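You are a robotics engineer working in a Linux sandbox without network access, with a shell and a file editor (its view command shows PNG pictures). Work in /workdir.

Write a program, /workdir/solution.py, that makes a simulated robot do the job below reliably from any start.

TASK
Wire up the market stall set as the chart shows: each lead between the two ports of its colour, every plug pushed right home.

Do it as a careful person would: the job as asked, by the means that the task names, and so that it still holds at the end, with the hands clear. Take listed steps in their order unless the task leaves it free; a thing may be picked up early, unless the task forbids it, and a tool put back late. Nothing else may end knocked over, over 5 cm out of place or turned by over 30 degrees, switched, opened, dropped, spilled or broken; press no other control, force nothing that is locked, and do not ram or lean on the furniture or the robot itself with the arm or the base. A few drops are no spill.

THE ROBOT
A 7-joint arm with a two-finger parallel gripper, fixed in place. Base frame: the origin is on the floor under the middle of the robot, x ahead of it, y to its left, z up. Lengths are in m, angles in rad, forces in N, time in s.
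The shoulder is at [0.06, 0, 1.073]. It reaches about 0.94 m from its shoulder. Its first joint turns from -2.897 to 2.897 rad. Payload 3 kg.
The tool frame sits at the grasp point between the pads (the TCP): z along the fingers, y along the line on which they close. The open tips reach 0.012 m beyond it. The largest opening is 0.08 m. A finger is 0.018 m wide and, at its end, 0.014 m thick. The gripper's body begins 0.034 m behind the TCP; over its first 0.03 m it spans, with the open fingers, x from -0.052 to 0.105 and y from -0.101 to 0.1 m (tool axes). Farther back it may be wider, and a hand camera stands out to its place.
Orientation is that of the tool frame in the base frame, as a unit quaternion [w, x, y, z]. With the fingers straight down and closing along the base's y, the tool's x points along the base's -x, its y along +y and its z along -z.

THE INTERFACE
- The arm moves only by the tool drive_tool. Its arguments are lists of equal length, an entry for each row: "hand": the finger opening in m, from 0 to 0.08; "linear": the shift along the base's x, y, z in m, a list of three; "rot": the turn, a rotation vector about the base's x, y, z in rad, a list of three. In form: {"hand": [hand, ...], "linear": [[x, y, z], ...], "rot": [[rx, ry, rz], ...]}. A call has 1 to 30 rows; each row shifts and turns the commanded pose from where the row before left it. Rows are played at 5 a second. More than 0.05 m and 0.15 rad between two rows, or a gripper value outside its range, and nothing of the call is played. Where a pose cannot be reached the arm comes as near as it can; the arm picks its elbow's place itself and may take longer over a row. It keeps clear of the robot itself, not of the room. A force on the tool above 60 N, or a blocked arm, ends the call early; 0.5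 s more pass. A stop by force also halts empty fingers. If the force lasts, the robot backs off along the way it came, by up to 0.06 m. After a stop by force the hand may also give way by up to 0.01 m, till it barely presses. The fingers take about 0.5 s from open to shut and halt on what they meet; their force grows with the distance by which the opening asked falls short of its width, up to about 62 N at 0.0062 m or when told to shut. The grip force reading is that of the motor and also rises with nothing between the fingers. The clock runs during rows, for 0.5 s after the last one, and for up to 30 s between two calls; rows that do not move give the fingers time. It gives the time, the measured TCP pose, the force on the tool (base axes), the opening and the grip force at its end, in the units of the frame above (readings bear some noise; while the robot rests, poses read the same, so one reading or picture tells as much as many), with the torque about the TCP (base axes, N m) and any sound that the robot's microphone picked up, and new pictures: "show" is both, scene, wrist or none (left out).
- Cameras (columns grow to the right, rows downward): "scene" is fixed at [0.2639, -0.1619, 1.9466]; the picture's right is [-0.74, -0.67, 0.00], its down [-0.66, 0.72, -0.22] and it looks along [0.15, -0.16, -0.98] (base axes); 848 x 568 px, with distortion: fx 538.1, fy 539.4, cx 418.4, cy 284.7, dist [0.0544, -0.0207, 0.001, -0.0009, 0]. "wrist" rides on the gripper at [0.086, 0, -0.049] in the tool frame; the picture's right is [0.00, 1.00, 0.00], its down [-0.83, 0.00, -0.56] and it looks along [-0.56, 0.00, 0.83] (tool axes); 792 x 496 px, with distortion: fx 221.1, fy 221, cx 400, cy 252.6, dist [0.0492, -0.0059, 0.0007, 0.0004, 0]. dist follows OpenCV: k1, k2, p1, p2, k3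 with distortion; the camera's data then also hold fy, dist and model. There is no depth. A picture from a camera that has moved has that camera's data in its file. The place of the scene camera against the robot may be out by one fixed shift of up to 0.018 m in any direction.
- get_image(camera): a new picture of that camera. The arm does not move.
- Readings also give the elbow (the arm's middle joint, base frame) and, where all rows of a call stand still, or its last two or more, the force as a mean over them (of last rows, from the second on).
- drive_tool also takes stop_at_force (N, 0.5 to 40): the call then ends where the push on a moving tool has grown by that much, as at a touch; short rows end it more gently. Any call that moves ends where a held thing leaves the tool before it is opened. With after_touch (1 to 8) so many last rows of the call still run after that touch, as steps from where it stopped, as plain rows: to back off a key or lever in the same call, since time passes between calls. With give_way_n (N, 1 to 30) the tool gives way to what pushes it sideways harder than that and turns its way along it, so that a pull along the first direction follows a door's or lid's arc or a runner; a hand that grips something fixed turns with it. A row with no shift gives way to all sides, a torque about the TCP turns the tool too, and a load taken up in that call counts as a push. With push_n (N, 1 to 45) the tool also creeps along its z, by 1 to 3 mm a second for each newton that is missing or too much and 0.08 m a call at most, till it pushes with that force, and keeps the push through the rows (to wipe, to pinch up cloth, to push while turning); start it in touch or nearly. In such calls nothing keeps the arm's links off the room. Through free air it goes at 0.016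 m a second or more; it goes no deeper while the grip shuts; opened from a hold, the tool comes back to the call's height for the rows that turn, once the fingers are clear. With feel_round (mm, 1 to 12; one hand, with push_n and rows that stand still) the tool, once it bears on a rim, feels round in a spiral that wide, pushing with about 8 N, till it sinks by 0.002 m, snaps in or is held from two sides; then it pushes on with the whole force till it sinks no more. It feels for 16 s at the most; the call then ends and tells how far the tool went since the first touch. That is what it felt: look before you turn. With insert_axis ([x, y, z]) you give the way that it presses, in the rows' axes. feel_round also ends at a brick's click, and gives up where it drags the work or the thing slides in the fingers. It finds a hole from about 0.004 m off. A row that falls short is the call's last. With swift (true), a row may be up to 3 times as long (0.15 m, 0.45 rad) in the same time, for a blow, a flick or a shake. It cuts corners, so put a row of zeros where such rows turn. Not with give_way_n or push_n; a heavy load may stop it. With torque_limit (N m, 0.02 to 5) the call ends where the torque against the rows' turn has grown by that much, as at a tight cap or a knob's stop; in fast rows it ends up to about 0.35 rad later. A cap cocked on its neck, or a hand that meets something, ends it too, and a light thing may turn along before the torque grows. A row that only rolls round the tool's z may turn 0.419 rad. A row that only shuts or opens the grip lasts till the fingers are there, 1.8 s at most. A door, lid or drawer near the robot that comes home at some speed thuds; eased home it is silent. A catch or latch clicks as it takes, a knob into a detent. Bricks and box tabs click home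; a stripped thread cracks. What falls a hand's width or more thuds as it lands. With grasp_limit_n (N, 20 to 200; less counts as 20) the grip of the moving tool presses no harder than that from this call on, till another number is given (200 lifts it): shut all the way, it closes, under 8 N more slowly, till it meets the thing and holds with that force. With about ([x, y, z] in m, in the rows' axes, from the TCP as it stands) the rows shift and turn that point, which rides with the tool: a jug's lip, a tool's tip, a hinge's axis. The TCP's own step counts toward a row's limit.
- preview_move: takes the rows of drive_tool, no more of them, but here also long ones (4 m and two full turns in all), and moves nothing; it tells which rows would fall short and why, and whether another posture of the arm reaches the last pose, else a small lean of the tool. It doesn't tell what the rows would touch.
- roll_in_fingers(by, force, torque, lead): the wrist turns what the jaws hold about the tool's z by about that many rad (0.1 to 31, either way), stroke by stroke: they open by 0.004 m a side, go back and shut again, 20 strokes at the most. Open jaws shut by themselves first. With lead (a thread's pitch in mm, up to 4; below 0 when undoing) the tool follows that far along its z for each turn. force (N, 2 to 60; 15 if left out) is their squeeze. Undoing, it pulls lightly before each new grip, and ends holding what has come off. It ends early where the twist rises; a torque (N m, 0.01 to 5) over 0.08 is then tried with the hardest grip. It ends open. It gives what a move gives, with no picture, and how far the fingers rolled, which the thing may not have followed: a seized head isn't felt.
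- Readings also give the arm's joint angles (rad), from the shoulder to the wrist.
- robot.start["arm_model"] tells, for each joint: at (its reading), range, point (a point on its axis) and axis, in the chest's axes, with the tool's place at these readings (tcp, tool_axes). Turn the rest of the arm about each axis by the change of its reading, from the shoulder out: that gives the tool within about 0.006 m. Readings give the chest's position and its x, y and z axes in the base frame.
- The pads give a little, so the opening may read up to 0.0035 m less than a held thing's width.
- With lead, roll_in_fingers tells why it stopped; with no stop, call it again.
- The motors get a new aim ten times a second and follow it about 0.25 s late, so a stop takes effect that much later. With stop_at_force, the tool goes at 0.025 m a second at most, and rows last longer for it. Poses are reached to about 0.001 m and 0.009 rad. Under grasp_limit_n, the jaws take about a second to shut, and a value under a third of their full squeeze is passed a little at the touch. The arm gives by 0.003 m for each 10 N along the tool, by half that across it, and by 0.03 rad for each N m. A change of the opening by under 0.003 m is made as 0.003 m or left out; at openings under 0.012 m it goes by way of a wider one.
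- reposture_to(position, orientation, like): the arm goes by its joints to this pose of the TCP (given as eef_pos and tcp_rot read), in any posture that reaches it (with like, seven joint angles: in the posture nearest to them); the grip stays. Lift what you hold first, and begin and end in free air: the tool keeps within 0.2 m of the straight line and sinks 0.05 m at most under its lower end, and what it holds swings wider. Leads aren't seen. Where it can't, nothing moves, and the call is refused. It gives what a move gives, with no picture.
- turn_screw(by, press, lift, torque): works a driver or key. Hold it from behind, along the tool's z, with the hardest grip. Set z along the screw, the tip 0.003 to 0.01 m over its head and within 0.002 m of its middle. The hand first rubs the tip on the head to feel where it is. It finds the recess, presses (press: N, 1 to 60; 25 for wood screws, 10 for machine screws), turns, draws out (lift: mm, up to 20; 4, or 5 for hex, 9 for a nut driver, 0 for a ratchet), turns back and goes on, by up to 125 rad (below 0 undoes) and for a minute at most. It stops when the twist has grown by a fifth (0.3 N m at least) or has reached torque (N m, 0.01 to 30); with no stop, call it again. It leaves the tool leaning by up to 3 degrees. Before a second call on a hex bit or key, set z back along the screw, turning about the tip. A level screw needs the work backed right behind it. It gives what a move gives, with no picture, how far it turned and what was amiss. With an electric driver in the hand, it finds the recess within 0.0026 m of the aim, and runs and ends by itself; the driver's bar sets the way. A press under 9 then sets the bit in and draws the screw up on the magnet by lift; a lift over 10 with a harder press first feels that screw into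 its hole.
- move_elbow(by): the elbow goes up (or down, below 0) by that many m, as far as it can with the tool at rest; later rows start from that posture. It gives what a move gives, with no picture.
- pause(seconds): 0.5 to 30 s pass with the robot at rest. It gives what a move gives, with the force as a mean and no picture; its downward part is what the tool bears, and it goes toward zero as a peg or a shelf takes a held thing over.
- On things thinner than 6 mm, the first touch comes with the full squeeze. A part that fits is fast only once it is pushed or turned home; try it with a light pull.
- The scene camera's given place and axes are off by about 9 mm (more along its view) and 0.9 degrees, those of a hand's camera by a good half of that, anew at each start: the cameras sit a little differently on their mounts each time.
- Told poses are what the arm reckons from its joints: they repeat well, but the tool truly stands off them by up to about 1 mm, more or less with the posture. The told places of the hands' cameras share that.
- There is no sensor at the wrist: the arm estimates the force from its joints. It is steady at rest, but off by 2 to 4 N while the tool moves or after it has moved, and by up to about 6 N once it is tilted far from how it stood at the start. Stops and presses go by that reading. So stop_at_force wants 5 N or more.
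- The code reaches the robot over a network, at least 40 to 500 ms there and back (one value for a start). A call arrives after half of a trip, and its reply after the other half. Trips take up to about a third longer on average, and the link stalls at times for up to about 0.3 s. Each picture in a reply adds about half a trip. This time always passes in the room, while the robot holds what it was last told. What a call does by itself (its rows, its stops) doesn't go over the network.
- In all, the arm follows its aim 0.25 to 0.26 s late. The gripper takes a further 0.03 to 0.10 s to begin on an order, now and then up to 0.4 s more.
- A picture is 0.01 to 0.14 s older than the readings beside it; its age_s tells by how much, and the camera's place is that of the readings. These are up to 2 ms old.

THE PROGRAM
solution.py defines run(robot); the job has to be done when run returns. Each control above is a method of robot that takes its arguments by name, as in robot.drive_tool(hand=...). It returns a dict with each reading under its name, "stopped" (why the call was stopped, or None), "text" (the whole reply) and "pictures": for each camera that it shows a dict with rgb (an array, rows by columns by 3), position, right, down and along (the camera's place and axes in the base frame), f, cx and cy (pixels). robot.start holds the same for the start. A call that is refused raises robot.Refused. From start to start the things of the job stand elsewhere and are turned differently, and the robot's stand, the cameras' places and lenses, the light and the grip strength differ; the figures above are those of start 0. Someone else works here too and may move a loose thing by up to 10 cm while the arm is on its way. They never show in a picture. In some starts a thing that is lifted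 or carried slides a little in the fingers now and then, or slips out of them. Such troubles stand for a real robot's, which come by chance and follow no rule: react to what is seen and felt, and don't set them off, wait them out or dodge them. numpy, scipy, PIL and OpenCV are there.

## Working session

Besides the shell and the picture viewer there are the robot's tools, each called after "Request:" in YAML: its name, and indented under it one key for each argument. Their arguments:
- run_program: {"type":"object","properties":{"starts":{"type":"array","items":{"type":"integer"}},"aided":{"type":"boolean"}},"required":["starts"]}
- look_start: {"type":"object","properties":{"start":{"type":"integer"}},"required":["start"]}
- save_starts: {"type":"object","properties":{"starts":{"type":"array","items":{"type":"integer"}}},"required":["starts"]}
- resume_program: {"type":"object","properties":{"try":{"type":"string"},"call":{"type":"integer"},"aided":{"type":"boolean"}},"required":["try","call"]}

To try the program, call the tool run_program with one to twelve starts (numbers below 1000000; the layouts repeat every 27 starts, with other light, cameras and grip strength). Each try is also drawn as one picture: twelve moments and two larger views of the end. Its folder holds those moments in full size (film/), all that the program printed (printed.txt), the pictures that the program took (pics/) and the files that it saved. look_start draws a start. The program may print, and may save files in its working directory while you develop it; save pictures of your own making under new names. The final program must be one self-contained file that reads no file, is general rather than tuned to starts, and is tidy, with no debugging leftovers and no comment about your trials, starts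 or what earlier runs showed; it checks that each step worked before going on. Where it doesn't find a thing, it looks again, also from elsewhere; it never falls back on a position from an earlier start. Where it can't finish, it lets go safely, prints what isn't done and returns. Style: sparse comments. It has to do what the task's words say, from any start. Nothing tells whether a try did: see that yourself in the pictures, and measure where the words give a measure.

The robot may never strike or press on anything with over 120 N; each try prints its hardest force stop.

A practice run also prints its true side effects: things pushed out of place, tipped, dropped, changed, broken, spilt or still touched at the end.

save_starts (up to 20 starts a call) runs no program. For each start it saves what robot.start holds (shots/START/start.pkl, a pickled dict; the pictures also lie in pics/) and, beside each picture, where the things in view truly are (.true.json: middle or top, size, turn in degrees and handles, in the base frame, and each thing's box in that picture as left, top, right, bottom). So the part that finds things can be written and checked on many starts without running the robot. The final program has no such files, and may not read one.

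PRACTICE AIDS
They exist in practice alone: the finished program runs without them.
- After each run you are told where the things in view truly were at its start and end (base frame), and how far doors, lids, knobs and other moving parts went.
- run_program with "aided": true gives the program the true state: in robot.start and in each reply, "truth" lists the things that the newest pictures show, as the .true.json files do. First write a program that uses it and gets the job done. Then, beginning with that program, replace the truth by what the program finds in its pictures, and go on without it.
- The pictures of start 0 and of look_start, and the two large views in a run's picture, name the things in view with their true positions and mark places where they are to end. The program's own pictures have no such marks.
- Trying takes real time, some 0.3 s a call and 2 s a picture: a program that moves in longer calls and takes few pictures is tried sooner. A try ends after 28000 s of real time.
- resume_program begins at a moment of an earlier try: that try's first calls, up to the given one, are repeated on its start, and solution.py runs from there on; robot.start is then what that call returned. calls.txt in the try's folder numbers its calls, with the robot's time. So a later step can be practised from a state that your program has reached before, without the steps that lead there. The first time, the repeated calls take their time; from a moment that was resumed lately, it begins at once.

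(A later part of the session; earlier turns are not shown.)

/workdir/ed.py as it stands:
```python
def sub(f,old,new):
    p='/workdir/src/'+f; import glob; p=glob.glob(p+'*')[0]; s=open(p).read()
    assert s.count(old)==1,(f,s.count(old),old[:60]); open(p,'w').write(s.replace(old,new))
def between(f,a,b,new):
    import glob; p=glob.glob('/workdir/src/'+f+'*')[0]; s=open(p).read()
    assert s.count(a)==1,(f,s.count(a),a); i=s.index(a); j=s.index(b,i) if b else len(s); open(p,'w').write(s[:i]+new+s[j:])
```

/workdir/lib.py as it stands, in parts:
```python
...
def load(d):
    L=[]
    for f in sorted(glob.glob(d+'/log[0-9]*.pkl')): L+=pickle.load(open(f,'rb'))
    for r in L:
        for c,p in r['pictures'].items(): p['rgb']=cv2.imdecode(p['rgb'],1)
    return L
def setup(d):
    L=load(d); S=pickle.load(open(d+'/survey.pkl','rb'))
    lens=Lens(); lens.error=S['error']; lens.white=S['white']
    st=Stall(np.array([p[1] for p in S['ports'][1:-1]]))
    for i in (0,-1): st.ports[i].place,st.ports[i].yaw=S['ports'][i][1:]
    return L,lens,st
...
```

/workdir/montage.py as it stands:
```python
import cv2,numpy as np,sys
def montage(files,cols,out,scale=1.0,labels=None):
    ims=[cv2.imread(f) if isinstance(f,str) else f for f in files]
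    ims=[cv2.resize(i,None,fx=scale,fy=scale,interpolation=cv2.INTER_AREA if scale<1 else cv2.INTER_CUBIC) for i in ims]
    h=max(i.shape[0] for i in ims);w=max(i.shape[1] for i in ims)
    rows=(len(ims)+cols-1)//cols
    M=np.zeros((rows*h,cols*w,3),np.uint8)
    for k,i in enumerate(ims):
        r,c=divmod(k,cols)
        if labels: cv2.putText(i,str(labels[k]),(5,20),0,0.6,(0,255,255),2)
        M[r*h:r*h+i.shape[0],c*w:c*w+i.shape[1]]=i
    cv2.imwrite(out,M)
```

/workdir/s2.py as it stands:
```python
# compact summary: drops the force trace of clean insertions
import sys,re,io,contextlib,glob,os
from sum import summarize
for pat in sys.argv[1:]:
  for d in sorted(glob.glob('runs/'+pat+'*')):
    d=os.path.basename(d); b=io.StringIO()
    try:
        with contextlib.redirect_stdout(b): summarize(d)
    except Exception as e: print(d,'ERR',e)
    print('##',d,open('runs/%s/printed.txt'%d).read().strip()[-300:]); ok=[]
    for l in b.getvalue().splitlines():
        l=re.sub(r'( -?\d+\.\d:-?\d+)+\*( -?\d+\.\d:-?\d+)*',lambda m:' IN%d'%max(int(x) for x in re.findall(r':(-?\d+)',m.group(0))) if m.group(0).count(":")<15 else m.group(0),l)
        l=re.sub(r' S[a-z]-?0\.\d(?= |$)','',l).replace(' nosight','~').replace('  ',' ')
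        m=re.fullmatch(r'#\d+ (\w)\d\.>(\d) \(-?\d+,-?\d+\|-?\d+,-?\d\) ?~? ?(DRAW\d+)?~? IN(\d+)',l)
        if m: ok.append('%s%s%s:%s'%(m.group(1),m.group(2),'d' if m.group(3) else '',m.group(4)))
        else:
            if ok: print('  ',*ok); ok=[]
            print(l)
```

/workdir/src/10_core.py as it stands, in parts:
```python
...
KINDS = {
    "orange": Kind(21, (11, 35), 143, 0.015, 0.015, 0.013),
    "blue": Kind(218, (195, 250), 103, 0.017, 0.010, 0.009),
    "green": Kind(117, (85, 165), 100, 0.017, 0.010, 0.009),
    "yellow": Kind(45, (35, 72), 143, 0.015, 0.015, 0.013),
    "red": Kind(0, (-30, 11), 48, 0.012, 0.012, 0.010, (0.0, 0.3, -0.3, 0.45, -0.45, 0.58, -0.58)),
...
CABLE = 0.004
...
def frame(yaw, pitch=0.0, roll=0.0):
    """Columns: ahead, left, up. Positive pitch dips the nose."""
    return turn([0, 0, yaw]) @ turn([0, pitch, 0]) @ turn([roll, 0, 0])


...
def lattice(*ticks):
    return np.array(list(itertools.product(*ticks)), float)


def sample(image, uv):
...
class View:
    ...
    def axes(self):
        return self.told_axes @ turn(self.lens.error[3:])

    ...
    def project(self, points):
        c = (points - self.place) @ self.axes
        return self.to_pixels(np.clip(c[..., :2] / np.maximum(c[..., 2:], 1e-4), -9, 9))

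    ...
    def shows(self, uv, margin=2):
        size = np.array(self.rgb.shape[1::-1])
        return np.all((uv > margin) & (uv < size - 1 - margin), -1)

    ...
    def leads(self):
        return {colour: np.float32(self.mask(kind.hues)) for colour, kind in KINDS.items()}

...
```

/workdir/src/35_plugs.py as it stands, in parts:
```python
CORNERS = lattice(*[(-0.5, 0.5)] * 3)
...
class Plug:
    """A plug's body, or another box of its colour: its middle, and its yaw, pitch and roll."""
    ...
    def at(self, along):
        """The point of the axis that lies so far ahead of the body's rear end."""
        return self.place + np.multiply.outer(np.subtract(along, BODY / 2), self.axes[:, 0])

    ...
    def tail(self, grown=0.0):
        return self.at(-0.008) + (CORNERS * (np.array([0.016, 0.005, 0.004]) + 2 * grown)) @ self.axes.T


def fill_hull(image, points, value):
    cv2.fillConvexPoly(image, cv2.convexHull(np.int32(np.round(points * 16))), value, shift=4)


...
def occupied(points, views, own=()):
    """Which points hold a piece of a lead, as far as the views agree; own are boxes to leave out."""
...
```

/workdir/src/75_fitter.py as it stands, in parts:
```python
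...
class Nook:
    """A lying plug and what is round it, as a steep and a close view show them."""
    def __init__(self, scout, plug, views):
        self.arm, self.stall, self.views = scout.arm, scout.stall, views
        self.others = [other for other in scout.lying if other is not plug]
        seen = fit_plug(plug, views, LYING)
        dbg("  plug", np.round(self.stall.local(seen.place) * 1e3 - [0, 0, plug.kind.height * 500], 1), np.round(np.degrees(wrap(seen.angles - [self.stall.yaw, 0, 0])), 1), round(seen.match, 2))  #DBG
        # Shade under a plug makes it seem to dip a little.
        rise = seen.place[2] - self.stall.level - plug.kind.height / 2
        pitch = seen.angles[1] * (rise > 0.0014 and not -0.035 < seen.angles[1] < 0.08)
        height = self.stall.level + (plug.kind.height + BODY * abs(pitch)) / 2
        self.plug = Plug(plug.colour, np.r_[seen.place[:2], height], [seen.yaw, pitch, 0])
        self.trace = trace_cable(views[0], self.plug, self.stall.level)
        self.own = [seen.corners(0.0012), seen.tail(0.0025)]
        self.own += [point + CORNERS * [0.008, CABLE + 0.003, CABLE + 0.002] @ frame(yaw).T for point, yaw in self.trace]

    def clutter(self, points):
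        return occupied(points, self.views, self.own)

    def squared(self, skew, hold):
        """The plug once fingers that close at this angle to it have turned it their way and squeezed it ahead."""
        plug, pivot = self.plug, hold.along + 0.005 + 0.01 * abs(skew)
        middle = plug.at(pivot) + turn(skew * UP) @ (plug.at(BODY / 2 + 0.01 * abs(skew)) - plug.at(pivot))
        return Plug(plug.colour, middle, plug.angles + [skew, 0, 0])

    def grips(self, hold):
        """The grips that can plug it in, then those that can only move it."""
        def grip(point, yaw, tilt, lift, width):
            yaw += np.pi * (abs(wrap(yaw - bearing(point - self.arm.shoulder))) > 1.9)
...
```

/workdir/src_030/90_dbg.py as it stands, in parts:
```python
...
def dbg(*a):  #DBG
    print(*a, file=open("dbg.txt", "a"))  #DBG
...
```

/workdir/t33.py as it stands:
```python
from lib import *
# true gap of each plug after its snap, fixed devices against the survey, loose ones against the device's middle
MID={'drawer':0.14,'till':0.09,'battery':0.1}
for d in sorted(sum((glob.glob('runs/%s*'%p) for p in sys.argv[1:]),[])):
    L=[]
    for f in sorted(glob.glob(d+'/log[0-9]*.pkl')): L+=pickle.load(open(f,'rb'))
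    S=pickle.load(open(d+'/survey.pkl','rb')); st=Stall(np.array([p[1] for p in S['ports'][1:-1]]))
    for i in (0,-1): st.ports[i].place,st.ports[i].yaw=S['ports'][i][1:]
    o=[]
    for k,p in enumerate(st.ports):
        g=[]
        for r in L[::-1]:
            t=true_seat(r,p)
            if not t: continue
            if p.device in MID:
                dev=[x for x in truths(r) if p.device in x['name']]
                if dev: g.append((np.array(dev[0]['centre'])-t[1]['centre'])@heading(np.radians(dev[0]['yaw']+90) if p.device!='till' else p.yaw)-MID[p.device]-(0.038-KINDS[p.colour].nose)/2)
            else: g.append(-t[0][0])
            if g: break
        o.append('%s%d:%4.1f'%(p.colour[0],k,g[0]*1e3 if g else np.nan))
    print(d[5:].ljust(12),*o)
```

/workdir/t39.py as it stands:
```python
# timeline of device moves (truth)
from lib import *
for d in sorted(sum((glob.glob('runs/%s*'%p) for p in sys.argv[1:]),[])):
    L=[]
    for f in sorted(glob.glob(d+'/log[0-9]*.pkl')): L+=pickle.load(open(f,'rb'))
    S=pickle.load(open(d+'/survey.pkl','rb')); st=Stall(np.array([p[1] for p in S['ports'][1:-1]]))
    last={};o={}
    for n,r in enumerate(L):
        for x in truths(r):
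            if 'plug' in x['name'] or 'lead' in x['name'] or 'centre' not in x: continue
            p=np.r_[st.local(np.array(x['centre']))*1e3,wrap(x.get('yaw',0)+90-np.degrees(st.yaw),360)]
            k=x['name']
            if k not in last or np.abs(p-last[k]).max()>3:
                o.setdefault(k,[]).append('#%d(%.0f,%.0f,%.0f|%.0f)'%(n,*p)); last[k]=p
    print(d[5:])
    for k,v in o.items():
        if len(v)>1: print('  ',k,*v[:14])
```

```bash
cd /workdir; python s2.py 047 | cut -c1-700; python t33.py 047; python t39.py 047 | cut -c1-400
```

```text
## 047_start1012 
   r8:25
#37 r0.>9 (-100,-347|-16,0) ~~~ L IN13
#59 g0.>6 (-93,26|-13,2) D100/Dkk4 IN27
   g4:13
#101 y0.>5 (-187,-6|-5,7) D318/c4 DRAW64 SHIFTc [-142.  -8.]
   y5:17
#132 y0.>7 (-184,-60|-46,2 m0.8) D44/Dk4 noprev UNW DRAW35 touch FAIL SHIFTb [-184. -161.] touch
   y7d:24
#168 b0.>3 (-96,210|-12,2) ~~~ L IN15
   b2:30
#213 o0.>1 (-56,314|29,3) ~ h(3.5 m0.6) -0.5:6 -0.5:11 1.2:2 1.6:8 3.7:7 5.7:10 5.7:16 5.7:24 5.7:28 5.8:32 5.8:36 9.7:22 11.6:25* 12.3:27 12.4:34 12.3:40 12.2:38 12.2:41 12.3:39
   o0:16
#268 i0 Sg1.4 Sg1.5 7.6:6 7.6:13 Sg1.6 END oobbgygyrr 642.5 287
## 047_start1018 
   r8:23 r9:16 y7:27 y5:18
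#111 g0 !REACH@111 UNW.>6 (-100,118|2,3) D100/c4 DRAW77 SHIFTc [-292. 143.] touch
   g6:24 g4:18 o0:17 o1:27 b2:30
#237 b0 !REACH@237 UNW.>3 (-53,82|-22,1) Dk119/c4 DRAW63 SHIFTc [-167. 159.]
   b3:16
#274 i0 Sy-0.1(m1.00 0.71) END oobbgygyrr 592.3 281
## 047_start1020 
#18 o0.>0 !REACH@19 UNW (-99,424|-0,6) IN11
   o1:31
#68 r0.>9 (-221,-216|5,3) h(1.6 m0.8) IN17
#90 r0.>8 (-216,-121|69,2) h(-4.2 m0.5) IN24
   y5:16
#129 y0 !REACH@129 UNW.>7 (-80,-116|-13,2) IN24
   g6:28
#172 g0.>4 (-42,148|40,2) Dk4/Dk4 IN16
   b3:16 b2:25
#230 i0 Sr1.4 END oobbgygyrr 503.6 239
## 047_start1022 Not done: no plug is home in the till's blue port.
Not done: no plug is home in the till's green port.
Not done: no plug is home in the till's yellow port.
   b3:15 b2:22 o0:18 o1d:24 r9:16 r8:22 y5:16 y7:22 g4:16 g6d:24
#234 i0 !STOP79@234 !STOP73@235 !STOP85@236 !STOP75@237 !STOP76@238 Sr-0.0(m1.00 0.79) Sy1.6 Sy1.7 11.5:10 13.4:12 13.5:20 14.3:24 16.4:24 Sg1.2 Sy4.1(m0.12 0.01) Sy0.0(m0.00 0.00) Sg0.0(m0.00 0.00) Sg0.0(m0.00 0.00) Sb0.0(m0.00 0.00) Sb0.0(m0.00 0.00) So-0.2...
#269 b0..........
#279 y0..........
#289 g0..........
#299 i0 Sb0.0(m0.00 0.00) Sb0.0(m0.00 0.00) Sg0.0(m0.00 0.00) Sg0.0(m0.00 0.00) Sy0.0(m0.00 0.00) Sy0.0(m0.00 0.00) Sr-0.2...
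#314 b0..........
#324 y0..........
#334 g0..........
#344 i0 Sy2.8(m0.13 0.06) Sy0.0(m0.00 0.00) Sg0.0(m0.00 0.00) Sg0.0(m0.00 0.00) Sb0.0(m0.00 0.00) Sb0.0(m0.00 0.00) END oob---gyrr 781.6 357
## 047_start1023 
   r9:18 r8:22 y7:24
#80 y0 !REACH@80 !REACH@81 UNW.>5 (-148,-35|46,3) 1.4:1 3.1:3 4.4:5 6.5:4 7.0:11 7.1:14 7.3:14 8.5:9 8.8:9 8.9:10 9.0:10 9.0:17 9.3:19 13.1:9* 13.1:14 13.2:15 13.2:18 13.3:14 14.1:21 14.0:21
#114 g0 !REACH@114 !REACH@115 UNW.>6 (-63,43|-8,2) DRAW17 IN30
#142 g0.>4 (-50,127|33,2) Dkk4/Dkk4 IN18
   o0:17 o1:26 b3:17 b2:25
#248 i0 END oobbgygyrr 469.6 255
## 047_start1024 
#18 r0.>8 (-130,-260|11,2) 0.3:4 1.5:8 1.7:11 1.8:14 3.4:18 3.8:21 4.4:23 4.9:30 4.9:32 5.0:35 5.3:32 7.8:26* 9.0:31 9.0:39 9.0:42 9.0:42 9.5:40 10.0:43 10.2:36
#48 r0.>9 (-105,-350|-11,0) 1.0:2 1.0:6 1.0:11 1.0:14 0.4:1 0.4:6 0.8:10 3.8:6 4.7:8 6.0:11 6.3:11 8.4:10* 9.4:11 9.4:14 9.4:20
   g4:19
#101 g0.>6 (-59,17|-1,1) DRAW17 -0.0:5 0.7:7 1.4:10 1.4:15 1.6:20 0.2:5 0.8:8 1.3:10 1.3:15 -0.8:5 -0.7:12 -0.9:7 -0.9:12 -1.1:8 0.1:6 0.7:8 1.4:12 1.8:16 1.8:21 3.5:21 3.8:26 4.1:29 6.7:21* 7.8:28 8.0:35 8.0:37 8.1:40 8.5:38 8.8:37 8.9:37
   b3:16
#176 b0.>2 (-106,287|33,2) -0.5:6 0.6:8 0.6:16 0.1:6 0.8:8 0.8:11 0.9:17 -1.7:9 -1.3:10 -0.3:5 0.3:7 0.3:10 1.7:12 1.9:18 1.8:4 1.8:9 1.8:16 1.8:21 FAIL SHIFTb [-138. 262.]
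#218 b1.>2 (-120,265|33,3) -1.1:8 0.1:10 -0.5:6 0.2:8 0.1:13 -2.4:12 -2.4:13 -2.1:13 -0.6:6 0.3:9 0.3:14 1.9:14 2.3:21 2.1:25 2.4:29 2.8:30 2.7:32 3.9:33 3.8:30 4.2:32 4.6:31 4.8:32 5.2:30 5.3:32 5.6:32 7.2:31* 7.2:38 7.3:42 7.3:41 7.8:40 7.7:40 7.9:39
   o0:16 o1:33
#318 y0.>7 (-77,-149|-8,3) 0.7:3 1.5:6 2.7:9 4.0:8 4.8:13 6.2:20 6.2:24 7.8:28 8.0:34 8.0:37 8.5:36 12.3:26* 12.3:29 12.4:38 12.3:42 12.4:45 13.1:43 13.8:38 13.9:36
   y5:16
#369 i0 !REACH@369 !REACH@370 UNW END oobbgygyrr 611.4 379
## 047_start1025 
   r8:28
#38 r0.>9 (-112,-352|-28,1) ~ h(-3.6 m0.5) IN19
   g6:30 g4d:18 b3:19 b2:27
#147 o0 !REACH@147 UNW.>0 (-124,456|14,2) IN19
   o1:23 y7:24 y5:18
#235 i0 END oobbgygyrr 501.0 242
## 047_start1028 
#24 r0.>9 (-94,-285|25,2) h(-5.2 m0.5) IN14
   r8d:21 g4:16 g6:23 b3:19 b2:22 o0:13
#167 o0.>1 (-124,354|-12,2) 2.0:0 2.6:1 3.9:3 6.4:3 7.7:7 8.2:10 9.0:6 8.8:-4 8.8:-7 8.8:-5 So3.8 IN22
   y7:21
#224 y0.>5 (-55,-69|7,1) D10/c4 DRAW90 SHIFTc [-214.  3.]
   y5:17
#255 i0 END oobbgygyrr 486.8 262
047_start1012 o0: 0.2 o1:-0.2 b2:-0.1 b3:-0.1 g4: 1.7 y5: 1.5 g6:-0.1 y7: 0.1 r8: 3.3 r9: 0.5
047_start1018 o0:-0.5 o1:-0.1 b2:-0.1 b3: 0.1 g4: 0.8 y5: 0.4 g6:-0.7 y7:-0.2 r8: 0.5 r9: 0.3
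047_start1020 o0:-0.5 o1:-0.5 b2:-0.6 b3: 0.3 g4: 1.2 y5: 1.0 g6:-0.7 y7:-0.6 r8: 0.1 r9: 0.1
047_start1022 o0: 0.6 o1:-0.8 b2:-0.5 b3: 0.2 g4: 0.5 y5: 1.4 g6: 0.2 y7: 0.1 r8:-0.2 r9: 0.8
047_start1023 o0: 0.5 o1:-0.1 b2:-0.2 b3: 0.7 g4: 0.6 y5: 0.6 g6:-0.3 y7:-0.3 r8: 0.3 r9: 1.2
047_start1024 o0: 0.2 o1: 1.1 b2: 0.7 b3: 1.3 g4: 0.9 y5: 1.1 g6: 0.4 y7: 0.9 r8: 1.2 r9: 0.9
047_start1025 o0: 0.3 o1: 0.0 b2:-0.2 b3: 1.0 g4: 1.6 y5: 1.4 g6: 0.7 y7:-0.1 r8: 0.4 r9: 0.8
047_start1028 o0:-0.8 o1:-0.1 b2:-0.7 b3: 0.4 g4: 0.1 y5:-0.2 g6:-0.2 y7:-0.3 r8: 0.6 r9: 0.6
047_start1012
   stall till #2(81,76,129|-3) #141(80,72,129|0)
047_start1018
   battery pack #5(141,-423,84|-14) #21(148,-429,84|-8)
047_start1020
047_start1022
   stall till #2(91,80,129|0) #241(88,57,129|15)
047_start1023
047_start1024
047_start1025
047_start1028
   battery pack #4(142,-399,83|-15) #17(163,-410,83|-3)
```

```bash
cd /workdir && grep -n "== inspect" runs/047_start1022/dbg.txt | head -1; awk '/#231 /,/#250 /' runs/047_start1022/dbg.txt | cut -c1-260; sed -n 232,244p runs/047_start1022/calls.txt | cut -c1-200
```

```text
437:== inspect 0
   #231 t=422.8 [ 0.6584 -0.0773  0.7833] err [-0.2 -0.1 -0.1] F [-4.3  1.7 -0.4] w 0.0163 21.6   
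   #232 t=424.2 [ 0.6584 -0.0773  0.7833] err [-0.2 -0.1 -0.1] F [-3.76  0.68  0.48] w 0.0253 0.0   
   #233 t=426.0 [ 0.6479 -0.0751  0.8305] err [-0.5 -0.3  0. ] F [-3.   2.3 -0.5] w 0.0253 0.1   
== inspect 0
   #234 t=429.4 [ 0.5727 -0.2886  0.8477] err [0. 0. 0.] F [ 3.5  9.6 -7.2] w 0.0765 5.4 P stopped in row 9: the force on the tool passed its limit at 79 N (the readings are from after the stop); the commanded pose is now the measured one 
   #235 t=432.6 [ 0.5614 -0.2647  0.8683] err [0. 0. 0.] F [  6.4  11.5 -13.8] w 0.0733 6.0  stopped in row 4: the force on the tool passed its limit at 73 N (the readings are from after the stop); the commanded pose is now the measured one 
   #236 t=435.1 [ 0.5543 -0.2516  0.8775] err [0. 0. 0.] F [  6.9   8.8 -15.6] w 0.0709 5.7  stopped in row 4: the force on the tool passed its limit at 85 N (the readings are from after the stop); the commanded pose is now the measured one 
   #237 t=437.5 [ 0.5509 -0.2448  0.8839] err [0. 0. 0.] F [  7.1   8.  -17.1] w 0.0718 6.0  stopped in row 4: the force on the tool passed its limit at 75 N (the readings are from after the stop); the commanded pose is now the measured one 
   #238 t=439.3 [ 0.5655 -0.2837  0.8624] err [0. 0. 0.] F [  4.4  16.2 -10.6] w 0.0794 8.7 P stopped in row 5: the force on the tool passed its limit at 76 N (the readings are from after the stop); the commanded pose is now the measured one 
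   #239 P image
   #240 t=446.6 [ 0.6173 -0.1835  0.8764] err [-3.  -6.7  4.9] F [-3.07  2.04  0.79] w 0.06 0.0 P  
   #241 t=449.3 [0.6433 0.0488 0.8718] err [ 0.6 -0.2  0.2] F [-3.3   0.4   0.98] w 0.06 0.1 P  
   #242 t=451.4 [0.6701 0.1657 0.8719] err [-0.2  0.   0.3] F [-2.47  0.45  0.01] w 0.06 0.0 P  
   #243 t=453.9 [0.7105 0.3357 0.8722] err [ 0.3 -0.2  0.5] F [-3.6   0.94  1.8 ] w 0.06 0.0 P  
   #244 t=456.2 [0.736  0.4554 0.8717] err [ 0.3 -0.5 -0. ] F [-3.06 -0.05  0.24] w 0.06 0.0 P  
  seat red 0.0 m1.00 0.99 [-0.1  0.7  0.7]
  seat red -0.0 m1.00 0.79 [0.2 0.4 0.6]
  seat yellow 1.6 m0.85 0.90 [-2.1 -1.7  2.1]
   #245 t=461.6 [ 0.6339 -0.1183  0.8722] err [-0.2  0.1  0.7] F [-2.22  0.15  0.89] w 0.06 0.1 P  
   #246 t=463.9 [ 0.6064 -0.2356  0.8717] err [-0.2 -0.4  0.2] F [-1.5   1.48 -0.25] w 0.06 0.0 P  
  seat yellow 1.7 m1.00 1.00 [-1.5 -0.1  0.6]
   #247 t=467.1 [ 0.6257 -0.1796  0.801 ] err [ 0.2 -0.3  0.4] F [-1.58  2.41  3.22] w 0.025 0.0 P  
   #248 t=469.0 [ 0.6291 -0.1801  0.7753] err [-0.1 -0.2  0.1] F [-2.2  2.9  2.2] w 0.025 0.0   
   #249 t=470.6 [ 0.6295 -0.1797  0.7754] err [0.3 0.2 0.2] F [-1.91  3.55  1.83] w 0.0146 21.9   
   #250 t=471.7 [ 0.6298 -0.1783  0.7756] err [-2.5  0.7  0.7] F [-11.9   5.5   1.6] w 0.0146 22.0   
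232 415.2 s drive_tool
233 416.0 s drive_tool
234 416.8 s drive_tool
235 417.6 s drive_tool
236 418.5 s drive_tool
237 419.3 s drive_tool
238 420.1 s drive_tool
239 420.9 s drive_tool
240 421.8 s drive_tool
241 422.8 s drive_tool
242 424.2 s drive_tool
243 426.0 s drive_tool
244 429.4 s drive_tool
```

```bash
cd /workdir && awk '/== red 0/{c++} c==1' runs/047_start1012/dbg.txt | grep -v "^   #" | cut -c1-200; grep "seat" runs/047_start1012/dbg.txt
```

```text
== red 0 t=51
  plugs r[ -67. -266.] -22 m1.00 r[ -99. -346.] -22 m0.94
  port 8
  plug [ -67.9 -266.     0.6] [-21.6   0.7   1. ] 0.99
  grips D4 D4 trace 20
   preview every row is in reach
  sight [[-2.58, 0.15]] []
  held [ 0.06 -1.08 -0.21] [-0.   2.8] 0.38
      d=-3.0 [-3.9  0.4  0. ] 0.0 -0.3 0.0 
      d=1.7 [-0.2  1.1  0.5] 6.0 -0.8 -0.4 
      d=3.4 [1.1 1.6 0.9] 6.4 -1.2 -1.1 
      d=5.1 [2.1 1.8 0.8] 9.1 -1.3 -1.4 
      d=6.8 [2.6 1.7 0.8] 13.0 -0.8 -1.9 
      d=8.5 [4.1 1.6 0.8] 14.6 -1.6 -2.1 
      d=11.1 [6.6 1.9 0.9] 14.7 -2.0 -1.7 snap
      d=13.7 [7.1 1.8 1. ] 21.7 -2.4 -2.3 
      d=14.9 [7.1 1.8 1. ] 25.2 -2.5 -2.6 
  seat orange 0.0 m1.00 1.00 [0.  0.6 1.3]
  seat orange 0.7 m1.00 1.00 [-1.4  0.5  0.5]
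  seat blue -0.1 m1.00 1.00 [-0.2  0.6  0.2]
  seat blue 0.2 m1.00 1.00 [ 0.5  0.7 -0. ]
  seat green 1.4 m0.98 1.00 [-1.5 -0.3  0.6]
  seat green 1.5 m0.98 1.00 [-1.5 -0.7  0.1]
  seat green 1.6 m1.00 1.00 [-1.6  0.5  0.2]
  seat yellow 0.1 m1.00 1.00 [-0.5  0.7  0.2]
  seat green 0.0 m0.99 1.00 [ 0.4  0.6 -0. ]
  seat yellow -0.1 m1.00 1.00 [ 0.3  0.4 -0.1]
  seat red 0.1 m0.95 0.99 [-1.6  1.8  1.3]
  seat red -0.2 m1.00 0.99 [ 0.2  0.1 -0.8]
```

```bash
cd /workdir && grep -n " P " runs/047_start1022/dbg.txt | awk -F'#' '{print $2}' | cut -d' ' -f1 | tr '\n' ' ' | grep -o "20[0-9] .* 241"; awk '/#212 /,/#224 /' runs/047_start1022/dbg.txt | cut -c1-160; cat show.py
```

```text
   #212 t=389.2 [0.688  0.1011 0.8303] err [-0.5 -0.3  0.2] F [-2.4  0.1  1.9] w 0.0253 0.0   
== green 0 t=389
   #213 t=391.5 [0.6117 0.0133 0.8468] err [-0.2 -0.   0.2] F [-3.79  0.12 -0.06] w 0.0797 0.1 P  
  plugs g[-75.  24.] 29 m0.79
  port 6
   #214 t=394.8 [0.625  0.05   0.8067] err [-0.5  0.4  0. ] F [-4.08  0.45  0.41] w 0.0397 0.2 P  
  plug [-75.1  23.3   0.5] [28.7  2.9 -0.3] 0.86
  grips D4 D4 trace 20
   preview every row is in reach
   #215 t=397.1 [0.6254 0.05   0.7676] err [-0.5  0.2 -0.4] F [-2.7  0.6  1.6] w 0.0237 0.0   
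   #216 t=398.5 [0.626  0.0499 0.7482] err [-0.4  0.3  0. ] F [-1.9  0.7  0.7] w 0.0237 0.0   
   #217 t=400.1 [0.626  0.0499 0.7483] err [-0.4  0.3  0.1] F [-1.88  0.91  0.76] w 0.0163 21.7   
  DRAW44
   #218 t=402.5 [0.584  0.0376 0.75  ] err [ 0.  -0.3 -0.2] F [-2.1  0.3  0.9] w 0.0163 21.9   
   #219 t=409.4 [ 0.6326 -0.031   0.8199] err [-0.5 -0.   0.5] F [-3.24  2.29 -0.2 ] w 0.0163 22.2 P  
  sight [[0.42, -0.03]] [[-1.5, 0.8, 0.4]]
  held [-0.06 -0.02  0.02] [-0.8  0. ] 0.98
   #220 t=413.1 [ 0.6407 -0.0736  0.7836] err [ 0.1 -0.2  0.3] F [-3.   0.6  1.5] w 0.0163 21.9   
   #221 t=414.2 [ 0.6451 -0.075   0.7833] err [-0.3 -0.7  0.3] F [-3.5  0.   1.2] w 0.0163 22.1   
      d=-3.0 [-3.2 -0.6  0.1] -0.0 2.3 -1.4 
   #222 t=415.2 [ 0.6496 -0.075   0.783 ] err [-0.5  0.   0.1] F [-4.8  0.4  0.8] w 0.0163 21.2   
      d=1.7 [ 1.2  0.5 -0.2] 1.4 -0.1 0.4 
   #223 t=416.0 [ 0.6504 -0.0754  0.7832] err [-1.4  0.   0.3] F [-8.1  1.   1.6] w 0.0163 22.2   
      d=3.4 [ 2.   0.3 -0. ] 4.7 0.1 -0.4 
   #224 t=416.8 [ 0.6513 -0.0757  0.7832] err [-2.2  0.1  0.3] F [-12.2   1.    1.4] w 0.0163 22.3   
from lib import *
d=sys.argv[1]; L=load(d)
idx=[i for i,r in enumerate(L) if 'wrist' in r['pictures']]
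if len(sys.argv)>2:
    sel=eval(sys.argv[2]); idx=[i for i in idx if i in sel]
sc=float(sys.argv[3]) if len(sys.argv)>3 else 0.6
print(idx)
montage([L[i]['pictures']['wrist']['rgb'][::-1,::-1,::-1].copy() for i in idx],int(1600//(792*sc)),'viz/a.png',sc,labels=idx)
```

```bash
cd /workdir && python show.py runs/047_start1022 "[213,214,219,234,238,240]" 0.95
```

```text
[213, 214, 219, 234, 238, 240]
```

View /workdir/viz/a.png

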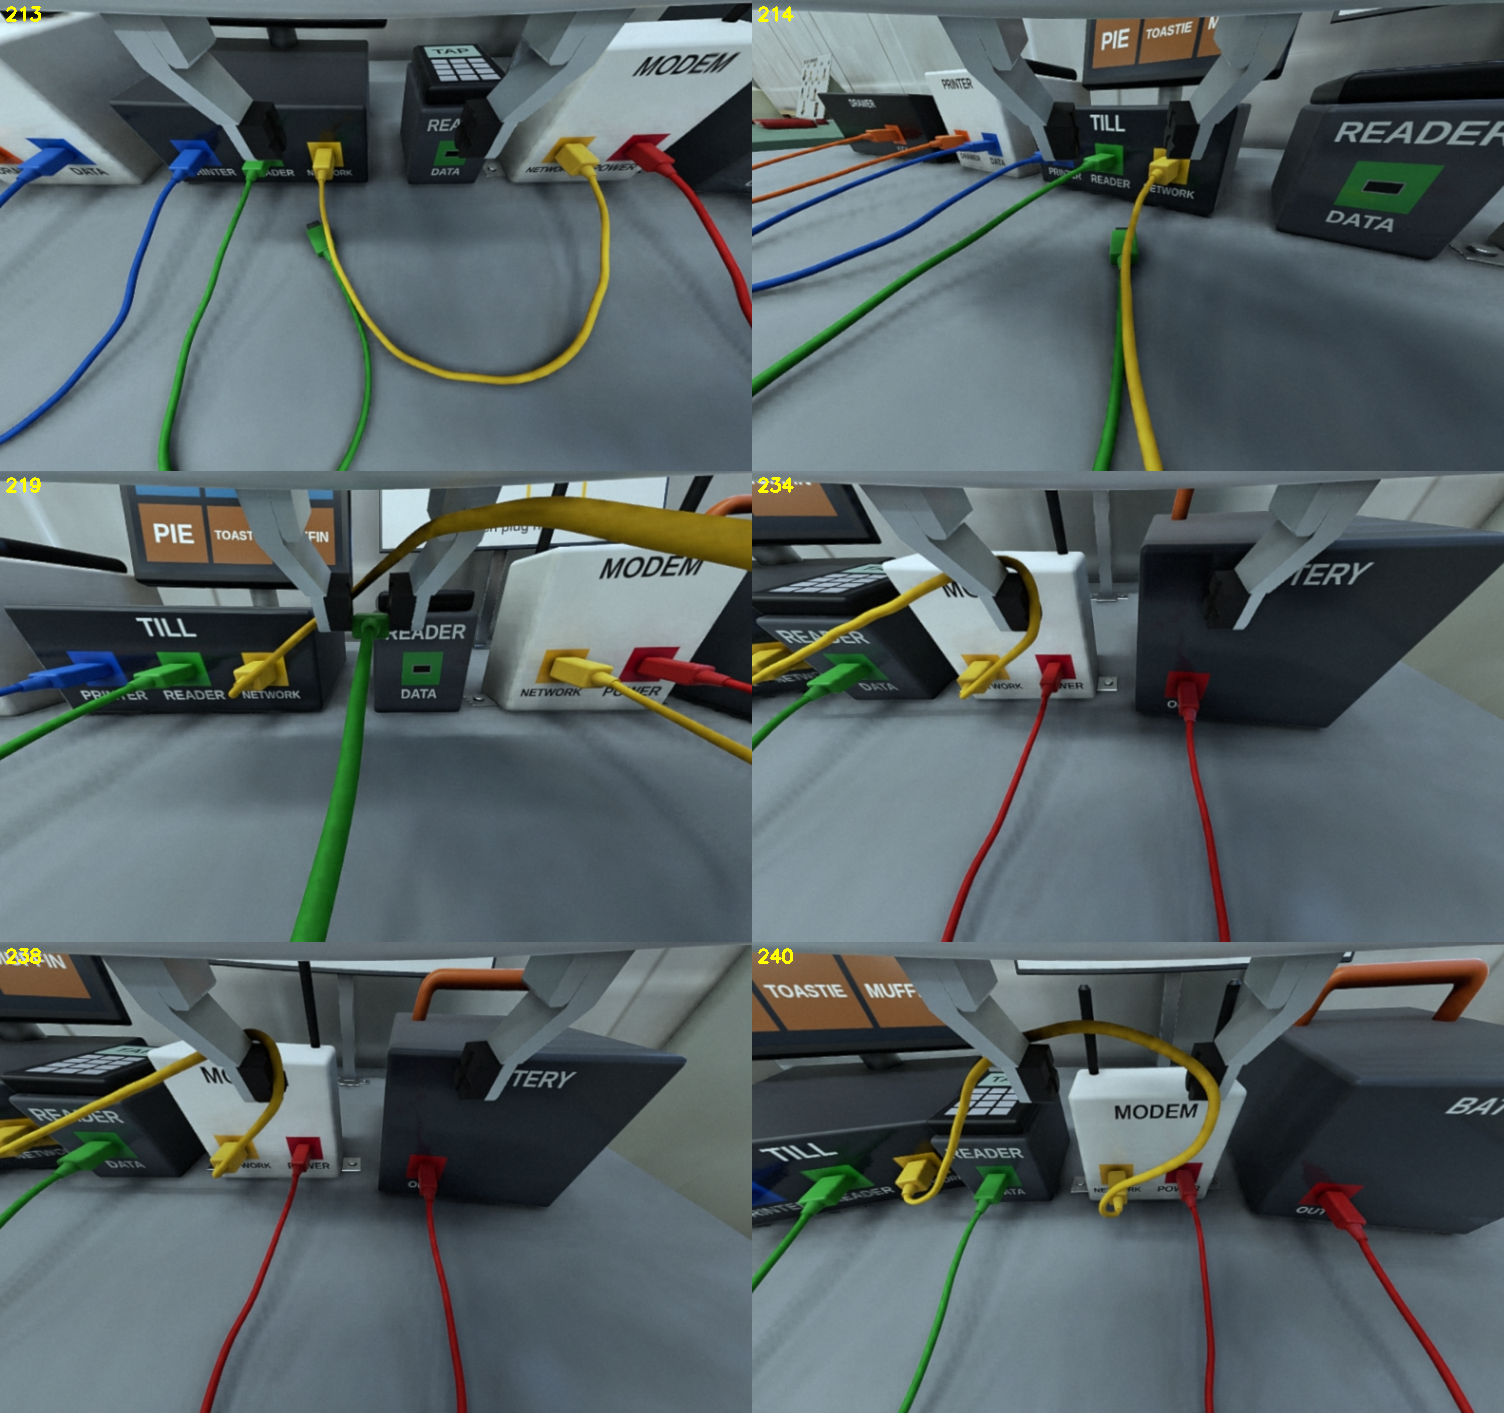

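```bash
cd /workdir && sed -n '/^def occupied/,/^def [a-z_]*(/p' src/35_plugs.py; sed -n '/^def trace_cable/,/^def [a-z_]*(/p' src/35_plugs.py; ls runs | awk -F_ '{print $1}' | uniq -c | tail -18 | tr '\n' ' '; cat > t47.py <<'E'
# for each picked grip: points of leads between the fingers above the pads; foreign lead near fingers in the next picture
from lib import *
import re
class S_: pass
for d in sorted(sum((glob.glob('runs/%s*'%p) for p in sys.argv[1:]),[])):
    L,lens,st=setup(d); pics=[]; n=0; pend=None; o=[]
    V=lambda i:View(L[i]['pictures']['wrist'],lens)
    for l in open(d+'/dbg.txt'):
        if m:=re.match(r'   #(\d+) ',l):
            n=int(m.group(1))
            if 'wrist' in L[n]['pictures']: pics.append(n)
            r=L[n]
            if pend and 'cnt' not in pend and r['grip_force']>15 and r['gripper_width']<0.02:
                w,x,y,z=r['tcp_rot']; A=Rotation.from_quat([x,y,z,w]).as_matrix(); P=np.array(r['eef_pos']); op=L[n-1]['gripper_width']
                s=S_(); s.arm=None; s.stall=st; s.lying=[]
                nook=Nook(s,pend['plug'],[V(i) for i in pend['v']])
                pts=P+lattice(np.linspace(-0.009,0.009,7),np.arange(-op/2-0.003,op/2+0.003,0.002),np.arange(-0.034,-0.005,0.0027))@A.T
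                pend['cnt']=nook.clutter(pts).sum(); pend['n']=n
            elif pend and 'cnt' in pend and 'wrist' in r['pictures']:
                v=V(n); w,x,y,z=r['tcp_rot']; A=Rotation.from_quat([x,y,z,w]).as_matrix(); P=np.array(r['eef_pos']); h=r['gripper_width']/2
                uv=v.project(P+lattice([0.009],np.arange(-h-0.02,h+0.02,0.0005),np.arange(-0.03,-0.002,0.0005))@A.T)
                f={c:int(sample(v.leads[c],uv).sum()) for c in KINDS}
                if pend['cnt']>3: o.append('#%d %s %s up%d next#%d'%(pend['n'],pend['plug'].colour[0],pend['g'],pend['cnt'],n))
                pend=None
        if l.startswith('== '): col=l.split()[1]
        if l.startswith('  plug ['):
            v=[float(x) for x in re.findall(r'-?\d+\.?\d*',l)]
            pl=Plug(col,st.at(v[0]/1e3,v[1]/1e3,KINDS[col].height/2),[st.yaw+np.radians(v[3]),0,0]); pend=dict(plug=pl,v=pics[-2:])
        if l.startswith('  grips') and pend: pend['g']=l.split()[2]
    print(d[5:],o,flush=True)
E
python t47.py 040 041 046 047
```

```text
def occupied(points, views, own=()):
    """Which points hold a piece of a lead, as far as the views agree; own are boxes to leave out."""
    maybe, seen = np.ones(len(points), bool), np.zeros(len(points), bool)
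    for view in views:
        image = sum(view.leads.values())
        for corners in own:
            if ((corners - view.place) @ view.axes[:, 2]).min() > 0.01:
                fill_hull(image, view.project(corners), -1)
        uv = view.project(points)
        value = sample(image, np.round(uv))
        maybe &= (value != 0) | ~view.shows(uv)
        seen |= value > 0
    return maybe & seen


def trace_cable(view, plug, level):
    """Points 6 mm apart along the cable behind a plug, each with the heading towards the plug."""
    own = cv2.GaussianBlur(view.leads[plug.colour], (0, 0), 1.5)
    image = own + 0.25 * (sum(view.leads.values()) - view.leads[plug.colour])
    point, yaw, trace = plug.at(-0.01), plug.yaw, []
    for _ in range(20):
        bends = np.linspace(-0.4, 0.4, 17)
        sag = 0.15 * (level + CABLE / 2 - point[2])
        steps = np.array([sag * UP - 0.006 * heading(yaw + bend) for bend in bends])
        scores = sample(image, view.project(point + np.multiply.outer([0.7, 1.0, 1.5, 2.0], steps))).mean(0)
        best = np.argmax(scores - 0.2 * np.abs(bends))
        if scores[best] < 0.2:
            break
        point, yaw = point + steps[best], yaw + bends[best]
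        trace.append((point, yaw))
    return trace


def occupied(points, views, own=()):
      1 029       8 030       1 031       1 032       1 033       1 034       1 036       1 037       1 038       1 039       1 040       8 041       1 042       1 043       1 044       1 045       2 046       8 047 040_start11 ['#125 o D4 up28 next#127', '#175 y Dk4 up33 next#176']
041_start1013 ['#217 g D4 up16 next#219']
041_start1014 ['#82 b D4 up17 next#84', '#182 y Dk4 up31 next#184', '#204 y D4 up32 next#205']
041_start1015 ['#190 y D4 up25 next#192']
041_start1017 ['#85 r c4 up60 next#91']
041_start1018 ['#205 g b4 up93 next#211', '#215 g c4 up12 next#221', '#255 g Dk4 up47 next#257', '#536 b D4 up7 next#538']
041_start1019 ['#270 y c4 up97 next#273']
041_start1020 ['#230 b D4 up6 next#231']
041_start1021 ['#171 r D4 up42 next#173']
046_start1019 ['#229 r D4 up9 next#231']
046_start7 ['#168 b D4 up5 next#169', '#212 r D4 up16 next#214', '#315 g D4 up21 next#317']
047_start1012 ['#138 y Dk4 up54 next#140', '#150 y D4 up42 next#152']
047_start1018 ['#245 b c4 up8 next#251']
047_start1020 ['#215 b D4 up11 next#216']
047_start1022 ['#217 g D4 up50 next#219']
047_start1023 []
047_start1024 ['#80 g D4 up9 next#81']
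047_start1025 ['#87 g D4 up9 next#89', '#217 y D4 up26 next#218']
047_start1028 ['#48 r D4 up30 next#50', '#228 y c4 up4 next#234']
```

```bash
cd /workdir && cat > t48.py <<'E'
from lib import *
ims=[];lab=[]
for a in sys.argv[1:]:
    d,ns=a.split(':'); d=glob.glob('runs/'+d.replace('_','_start'))[0]
    for n in map(int,ns.split(',')):
        L=pickle.load(open(d+'/log%02d.pkl'%(n//50),'rb')); 
        while 'wrist' not in L[n%50]['pictures']:
            n-=1; L=pickle.load(open(d+'/log%02d.pkl'%(n//50),'rb'))
        im=cv2.imdecode(L[n%50]['pictures']['wrist']['rgb'],1)[::-1,::-1,::-1]
        ims.append(im[:300,200:590].copy()); lab.append('%s:%d'%(a.split(':')[0],n))
montage(ims,6,'viz/a.png',0.66,labels=lab)
E
python t48.py 040_11:124,127,174,176 041_1014:181,184,203,205 041_1015:189,192 041_1018:254,257 041_1021:170,173 046_7:314,317 047_1012:137,140,149,152 047_1025:216,218 047_1028:47,50
```

```text
(no output)
```

View /workdir/viz/a.png

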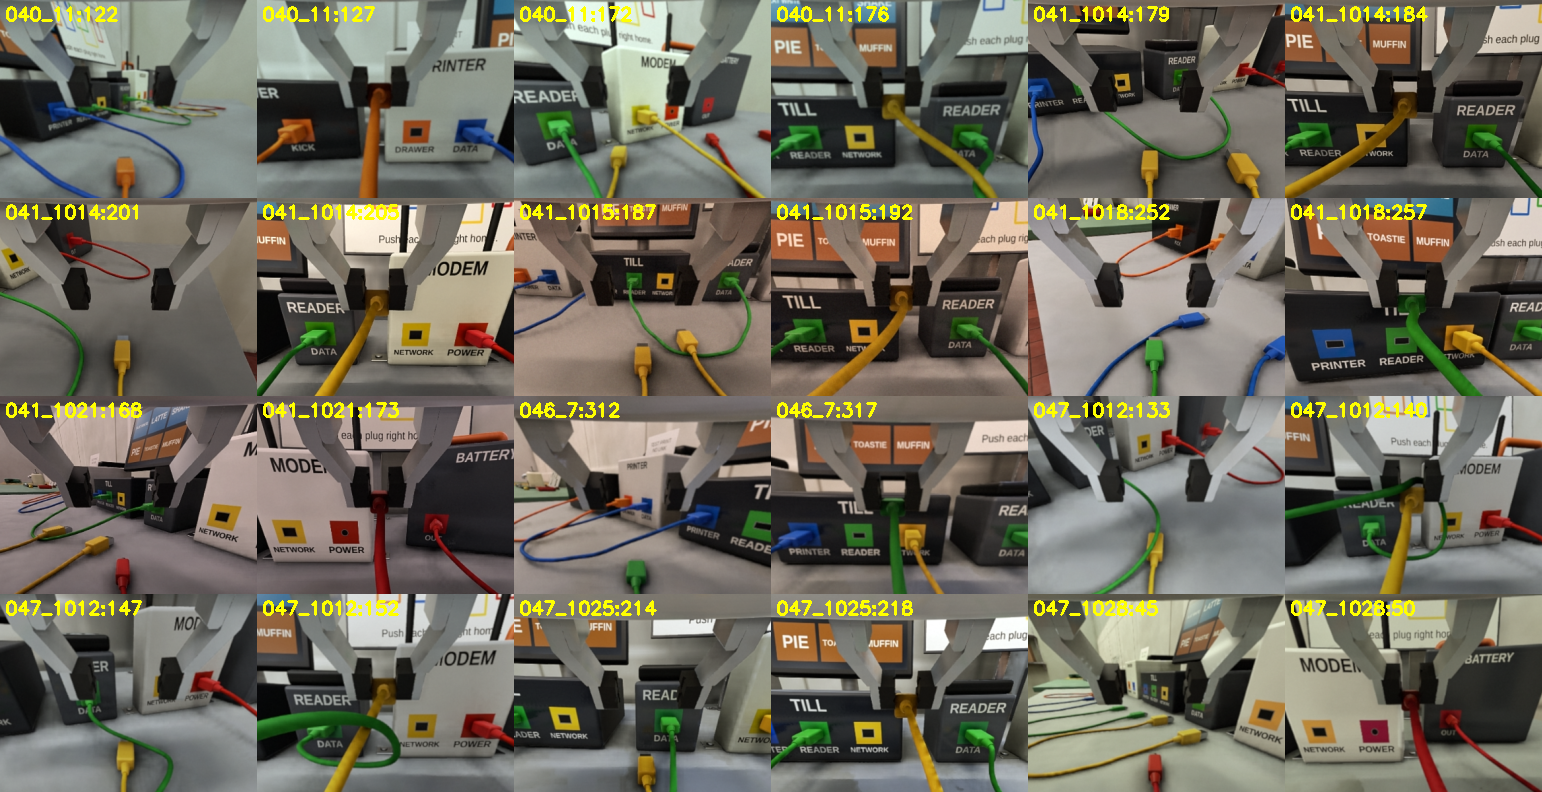

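```bash
cd /workdir && sed -n '1,/^def spot_plugs/p' src/35_plugs.py; grep -n "occupied" src/*
```

```text
CORNERS = lattice(*[(-0.5, 0.5)] * 3)
# doubt in a plug's place (along its own axes) and in its angles
FLAT = (0.01, 0.01, 0.0005, 0.3, 0.02, 0.02)
LYING = (0.01, 0.01, 0.002, 0.3, 0.06, 0.06)
HELD = (0.0005, 0.002, 0.003, 0.002, 0.01, 0.06)
SEATED = (0.005, 0.002, 0.001, 0.03, 0.02, 0.05)
PRINTED = (0.005, 0.002, 0.0005, 0.03, 0.001, 0.001)


class Plug:
    """A plug's body, or another box of its colour: its middle, and its yaw, pitch and roll."""

    def __init__(self, colour, place, angles, size=None):
        self.colour, self.kind = colour, KINDS[colour]
        self.place, self.angles = np.array(place, float), np.array(angles, float)
        self.yaw, self.axes = self.angles[0], frame(*angles)
        self.size = np.array([BODY, self.kind.width, self.kind.height]) if size is None else size
        self.match = 0.0

    def at(self, along):
        """The point of the axis that lies so far ahead of the body's rear end."""
        return self.place + np.multiply.outer(np.subtract(along, BODY / 2), self.axes[:, 0])

    def corners(self, grown=0.0):
        return self.place + (CORNERS * (self.size + 2 * grown)) @ self.axes.T

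    def gap(self, points):
        return box_gap((points - self.place) @ self.axes, (-self.size / 2, self.size / 2 + [self.kind.nose, 0, 0]))

    def is_at(self, other):
        return self.gap(other.place[None]) < 0.004

    def tail(self, grown=0.0):
        return self.at(-0.008) + (CORNERS * (np.array([0.016, 0.005, 0.004]) + 2 * grown)) @ self.axes.T


def fill_hull(image, points, value):
    cv2.fillConvexPoly(image, cv2.convexHull(np.int32(np.round(points * 16))), value, shift=4)


def outline(view, plug, covers):
    """Points of the silhouette that no cover hides, as weights on the corners, and the outward normals there."""
    uv = view.project(plug.corners())
    hull = cv2.convexHull(np.float32(uv), returnPoints=False).ravel()
    weights, normals = [], []
    for a, b in zip(hull, np.roll(hull, -1)):
        length = np.linalg.norm(uv[b] - uv[a])
        normal = np.array([uv[b, 1] - uv[a, 1], uv[a, 0] - uv[b, 0]]) / max(length, 1e-6)
        for share in np.linspace(0.12, 0.88, min(int(0.75 * length), 40)):
            weights.append((1 - share) * np.eye(8)[a] + share * np.eye(8)[b])
            normals.append(normal * np.sign(normal @ (uv[a] - uv.mean(0))))
    weights, normals = np.reshape(weights, (-1, 8)), np.reshape(normals, (-1, 2))
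    clear = view.shows(weights @ uv, 4)
    for cover in covers:
        hull = cv2.convexHull(np.float32(view.project(cover)))
        clear &= np.array([cv2.pointPolygonTest(hull, tuple(p), False) < 0 for p in weights @ uv + 1.5 * normals], bool)
    return weights[clear], normals[clear]


def fit_plug(plug, views, slack, covers=()):
    """Fits the body's silhouette to the views."""
    def posed(x):
        return Plug(plug.colour, plug.place + plug.axes @ x[:3], plug.angles + x[3:6], plug.size)

    def misfit(x):
        corners = posed(x).corners(x[6] - BEVEL)
        return np.concatenate([((view.project(w @ corners) - uv) * n).sum(1) for view, w, n, uv in edges])

    x, scale = np.zeros(7), np.r_[slack, 0.0002]
    tints = [view.tint(plug.colour, view.project(plug.corners())) for view in views]
    for reach in (4, 3, 2.5, 2.5):
        edges, count, now = [], 0, posed(x)
        for view, tint in zip(views, tints):
            weights, normals = outline(view, now, [now.tail(0.0012), *covers])
            uv = view.project(weights @ now.corners(x[6] - BEVEL))
            offset, inner, outer = edge_offsets(tint, uv, normals, reach)
            good = (inner > 0.25) & (np.abs(outer) < 0.35 * inner)
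            edges.append((view, weights[good], normals[good], (uv + offset[:, None] * normals)[good]))
            count += len(uv)
        x = least_squares(lambda x: np.r_[misfit(x), np.tile(x / scale, 9) / 3], x, x_scale=scale,
                          loss="soft_l1", f_scale=0.4, max_nfev=6).x
    fitted = posed(x)
    fitted.match = (np.abs(misfit(x)) < 0.8).sum() / max(count, 20)
    fitted.grown = x[6]  #DBG
    return fitted


def fit_seated(port, views):
    """The port's patch and the plug in it, each fitted where the other does not adjoin it."""
    angles = [port.yaw, 0, 0]
    patch = Plug(port.colour, port.place, angles, PATCH + 2 * BEVEL)
    guesses = (Plug(port.colour, port.at(ahead - BODY / 2), [port.yaw, 0, port.roll]) for ahead in (0, -0.005, -0.01, 0.005))
    plug = max((fit_plug(guess, views, SEATED, [patch.corners(0.001)]) for guess in guesses), key=lambda fit: fit.match)
    covers = [plug.corners(0.001), plug.tail(0.001)]
    patch = max((fit_plug(Plug(port.colour, place, angles, patch.size), views, PRINTED, covers)
                 for place in (port.place, plug.at(BODY))), key=lambda fit: fit.match)
    return patch, plug


def spot_plugs(view, ground):
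src/35_plugs.py:176:def occupied(points, views, own=()):
src/75_fitter.py:37:        return occupied(points, self.views, self.own)
```

```bash
cd /workdir && python - <<'E'
from ed import *
between('35','def occupied(points, views, own=()):',None,'''def lead_layers(view, colour, own):
    """A layer for each lead and a last one for them all; -1 marks where the own boxes of one lead hide the view."""
    hidden = np.zeros(view.rgb.shape[:2], np.uint8)
    for corners in own:
        if ((corners - view.place) @ view.axes[:, 2]).min() > 0.01:
            fill_hull(hidden, view.project(corners), 1)
    others = [layer for other, layer in view.leads.items() if other != colour]
    return np.dstack(others + [np.where(hidden, -1, layer) for layer in (view.leads[colour], sum(view.leads.values()))])


''')
sub('75','''        self.own = [seen.corners(0.0012), seen.tail(0.0025)]
        self.own += [point + CORNERS * [0.008, CABLE + 0.003, CABLE + 0.002] @ frame(yaw).T for point, yaw in self.trace]

    def clutter(self, points):
        return occupied(points, self.views, self.own)
''','''        own = [seen.corners(0.0012), seen.tail(0.0025)]
        own += [point + CORNERS * [0.008, CABLE + 0.003, CABLE + 0.002] @ frame(yaw).T for point, yaw in self.trace]
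        self.layers = {view: lead_layers(view, plug.colour, own) for view in views}

    def clutter(self, points):
        """Which points hold a piece of a lead. Low down one lead may hide another; higher up the colours must agree."""
        values = []
        for view, layers in self.layers.items():
            uv = view.project(points)
            shown = view.shows(uv)[:, None]
            column, row = np.int32(np.round(uv) * shown).T
            values.append(np.where(shown, layers[row, column], -1))
        held = np.all(values, 0) & (np.max(values, 0) > 0)
        return np.where(points[:, 2] < self.stall.level + 0.015, held[:, -1], held[:, :-1].any(1))
''')
sub('75','self.arm, self.stall, self.views = scout.arm, scout.stall, views','self.arm, self.stall = scout.arm, scout.stall')
E
tail -c 200 src/35_plugs.py; python t47.py 040 041 046 047
cat > t49.py <<'E'
from lib import *
ims=[]
def fingerface(w):
    h=w/2
    return np.array([(0.009,s*(h+y+dy),z) for s in(-1,1) for z,y in zip(np.linspace(-0.032,0.0,60),np.interp(np.linspace(-0.032,0,60),[-0.032,-0.008,0],[0.016,0.006,0.003])) for dy in (0,0.002,0.004)])
for d,ns in (('047_start1022',(219,234,240,214)),('047_start1012',(140,152))):
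    L,lens,st=setup('runs/'+d)
    for n in ns:
        r=L[n]; v=View(r['pictures']['wrist'],lens); w,x,y,z=r['tcp_rot']; A=Rotation.from_quat([x,y,z,w]).as_matrix(); P=np.array(r['eef_pos'])
        im=v.rgb.copy()
        for u in v.project(P+fingerface(r['gripper_width'])@A.T): cv2.circle(im,tuple(np.int32(u)),0,(255,0,255))
        ims.append(im[::-1,::-1,::-1][:220,130:660].copy())
montage(ims,3,'viz/a.png',1.0)
E
python t49.py
```

```text
  others = [layer for other, layer in view.leads.items() if other != colour]
    return np.dstack(others + [np.where(hidden, -1, layer) for layer in (view.leads[colour], sum(view.leads.values()))])


040_start11 ['#175 y Dk4 up33 next#176']
041_start1013 []
041_start1014 []
041_start1015 []
041_start1017 ['#85 r c4 up6 next#91']
041_start1018 ['#205 g b4 up114 next#211']
041_start1019 ['#270 y c4 up97 next#273']
041_start1020 []
041_start1021 []
046_start1019 []
046_start7 []
047_start1012 ['#138 y Dk4 up5 next#140']
047_start1018 []
047_start1020 []
047_start1022 ['#217 g D4 up99 next#219']
047_start1023 []
047_start1024 ['#80 g D4 up9 next#81']
047_start1025 []
047_start1028 ['#228 y c4 up4 next#234']
```

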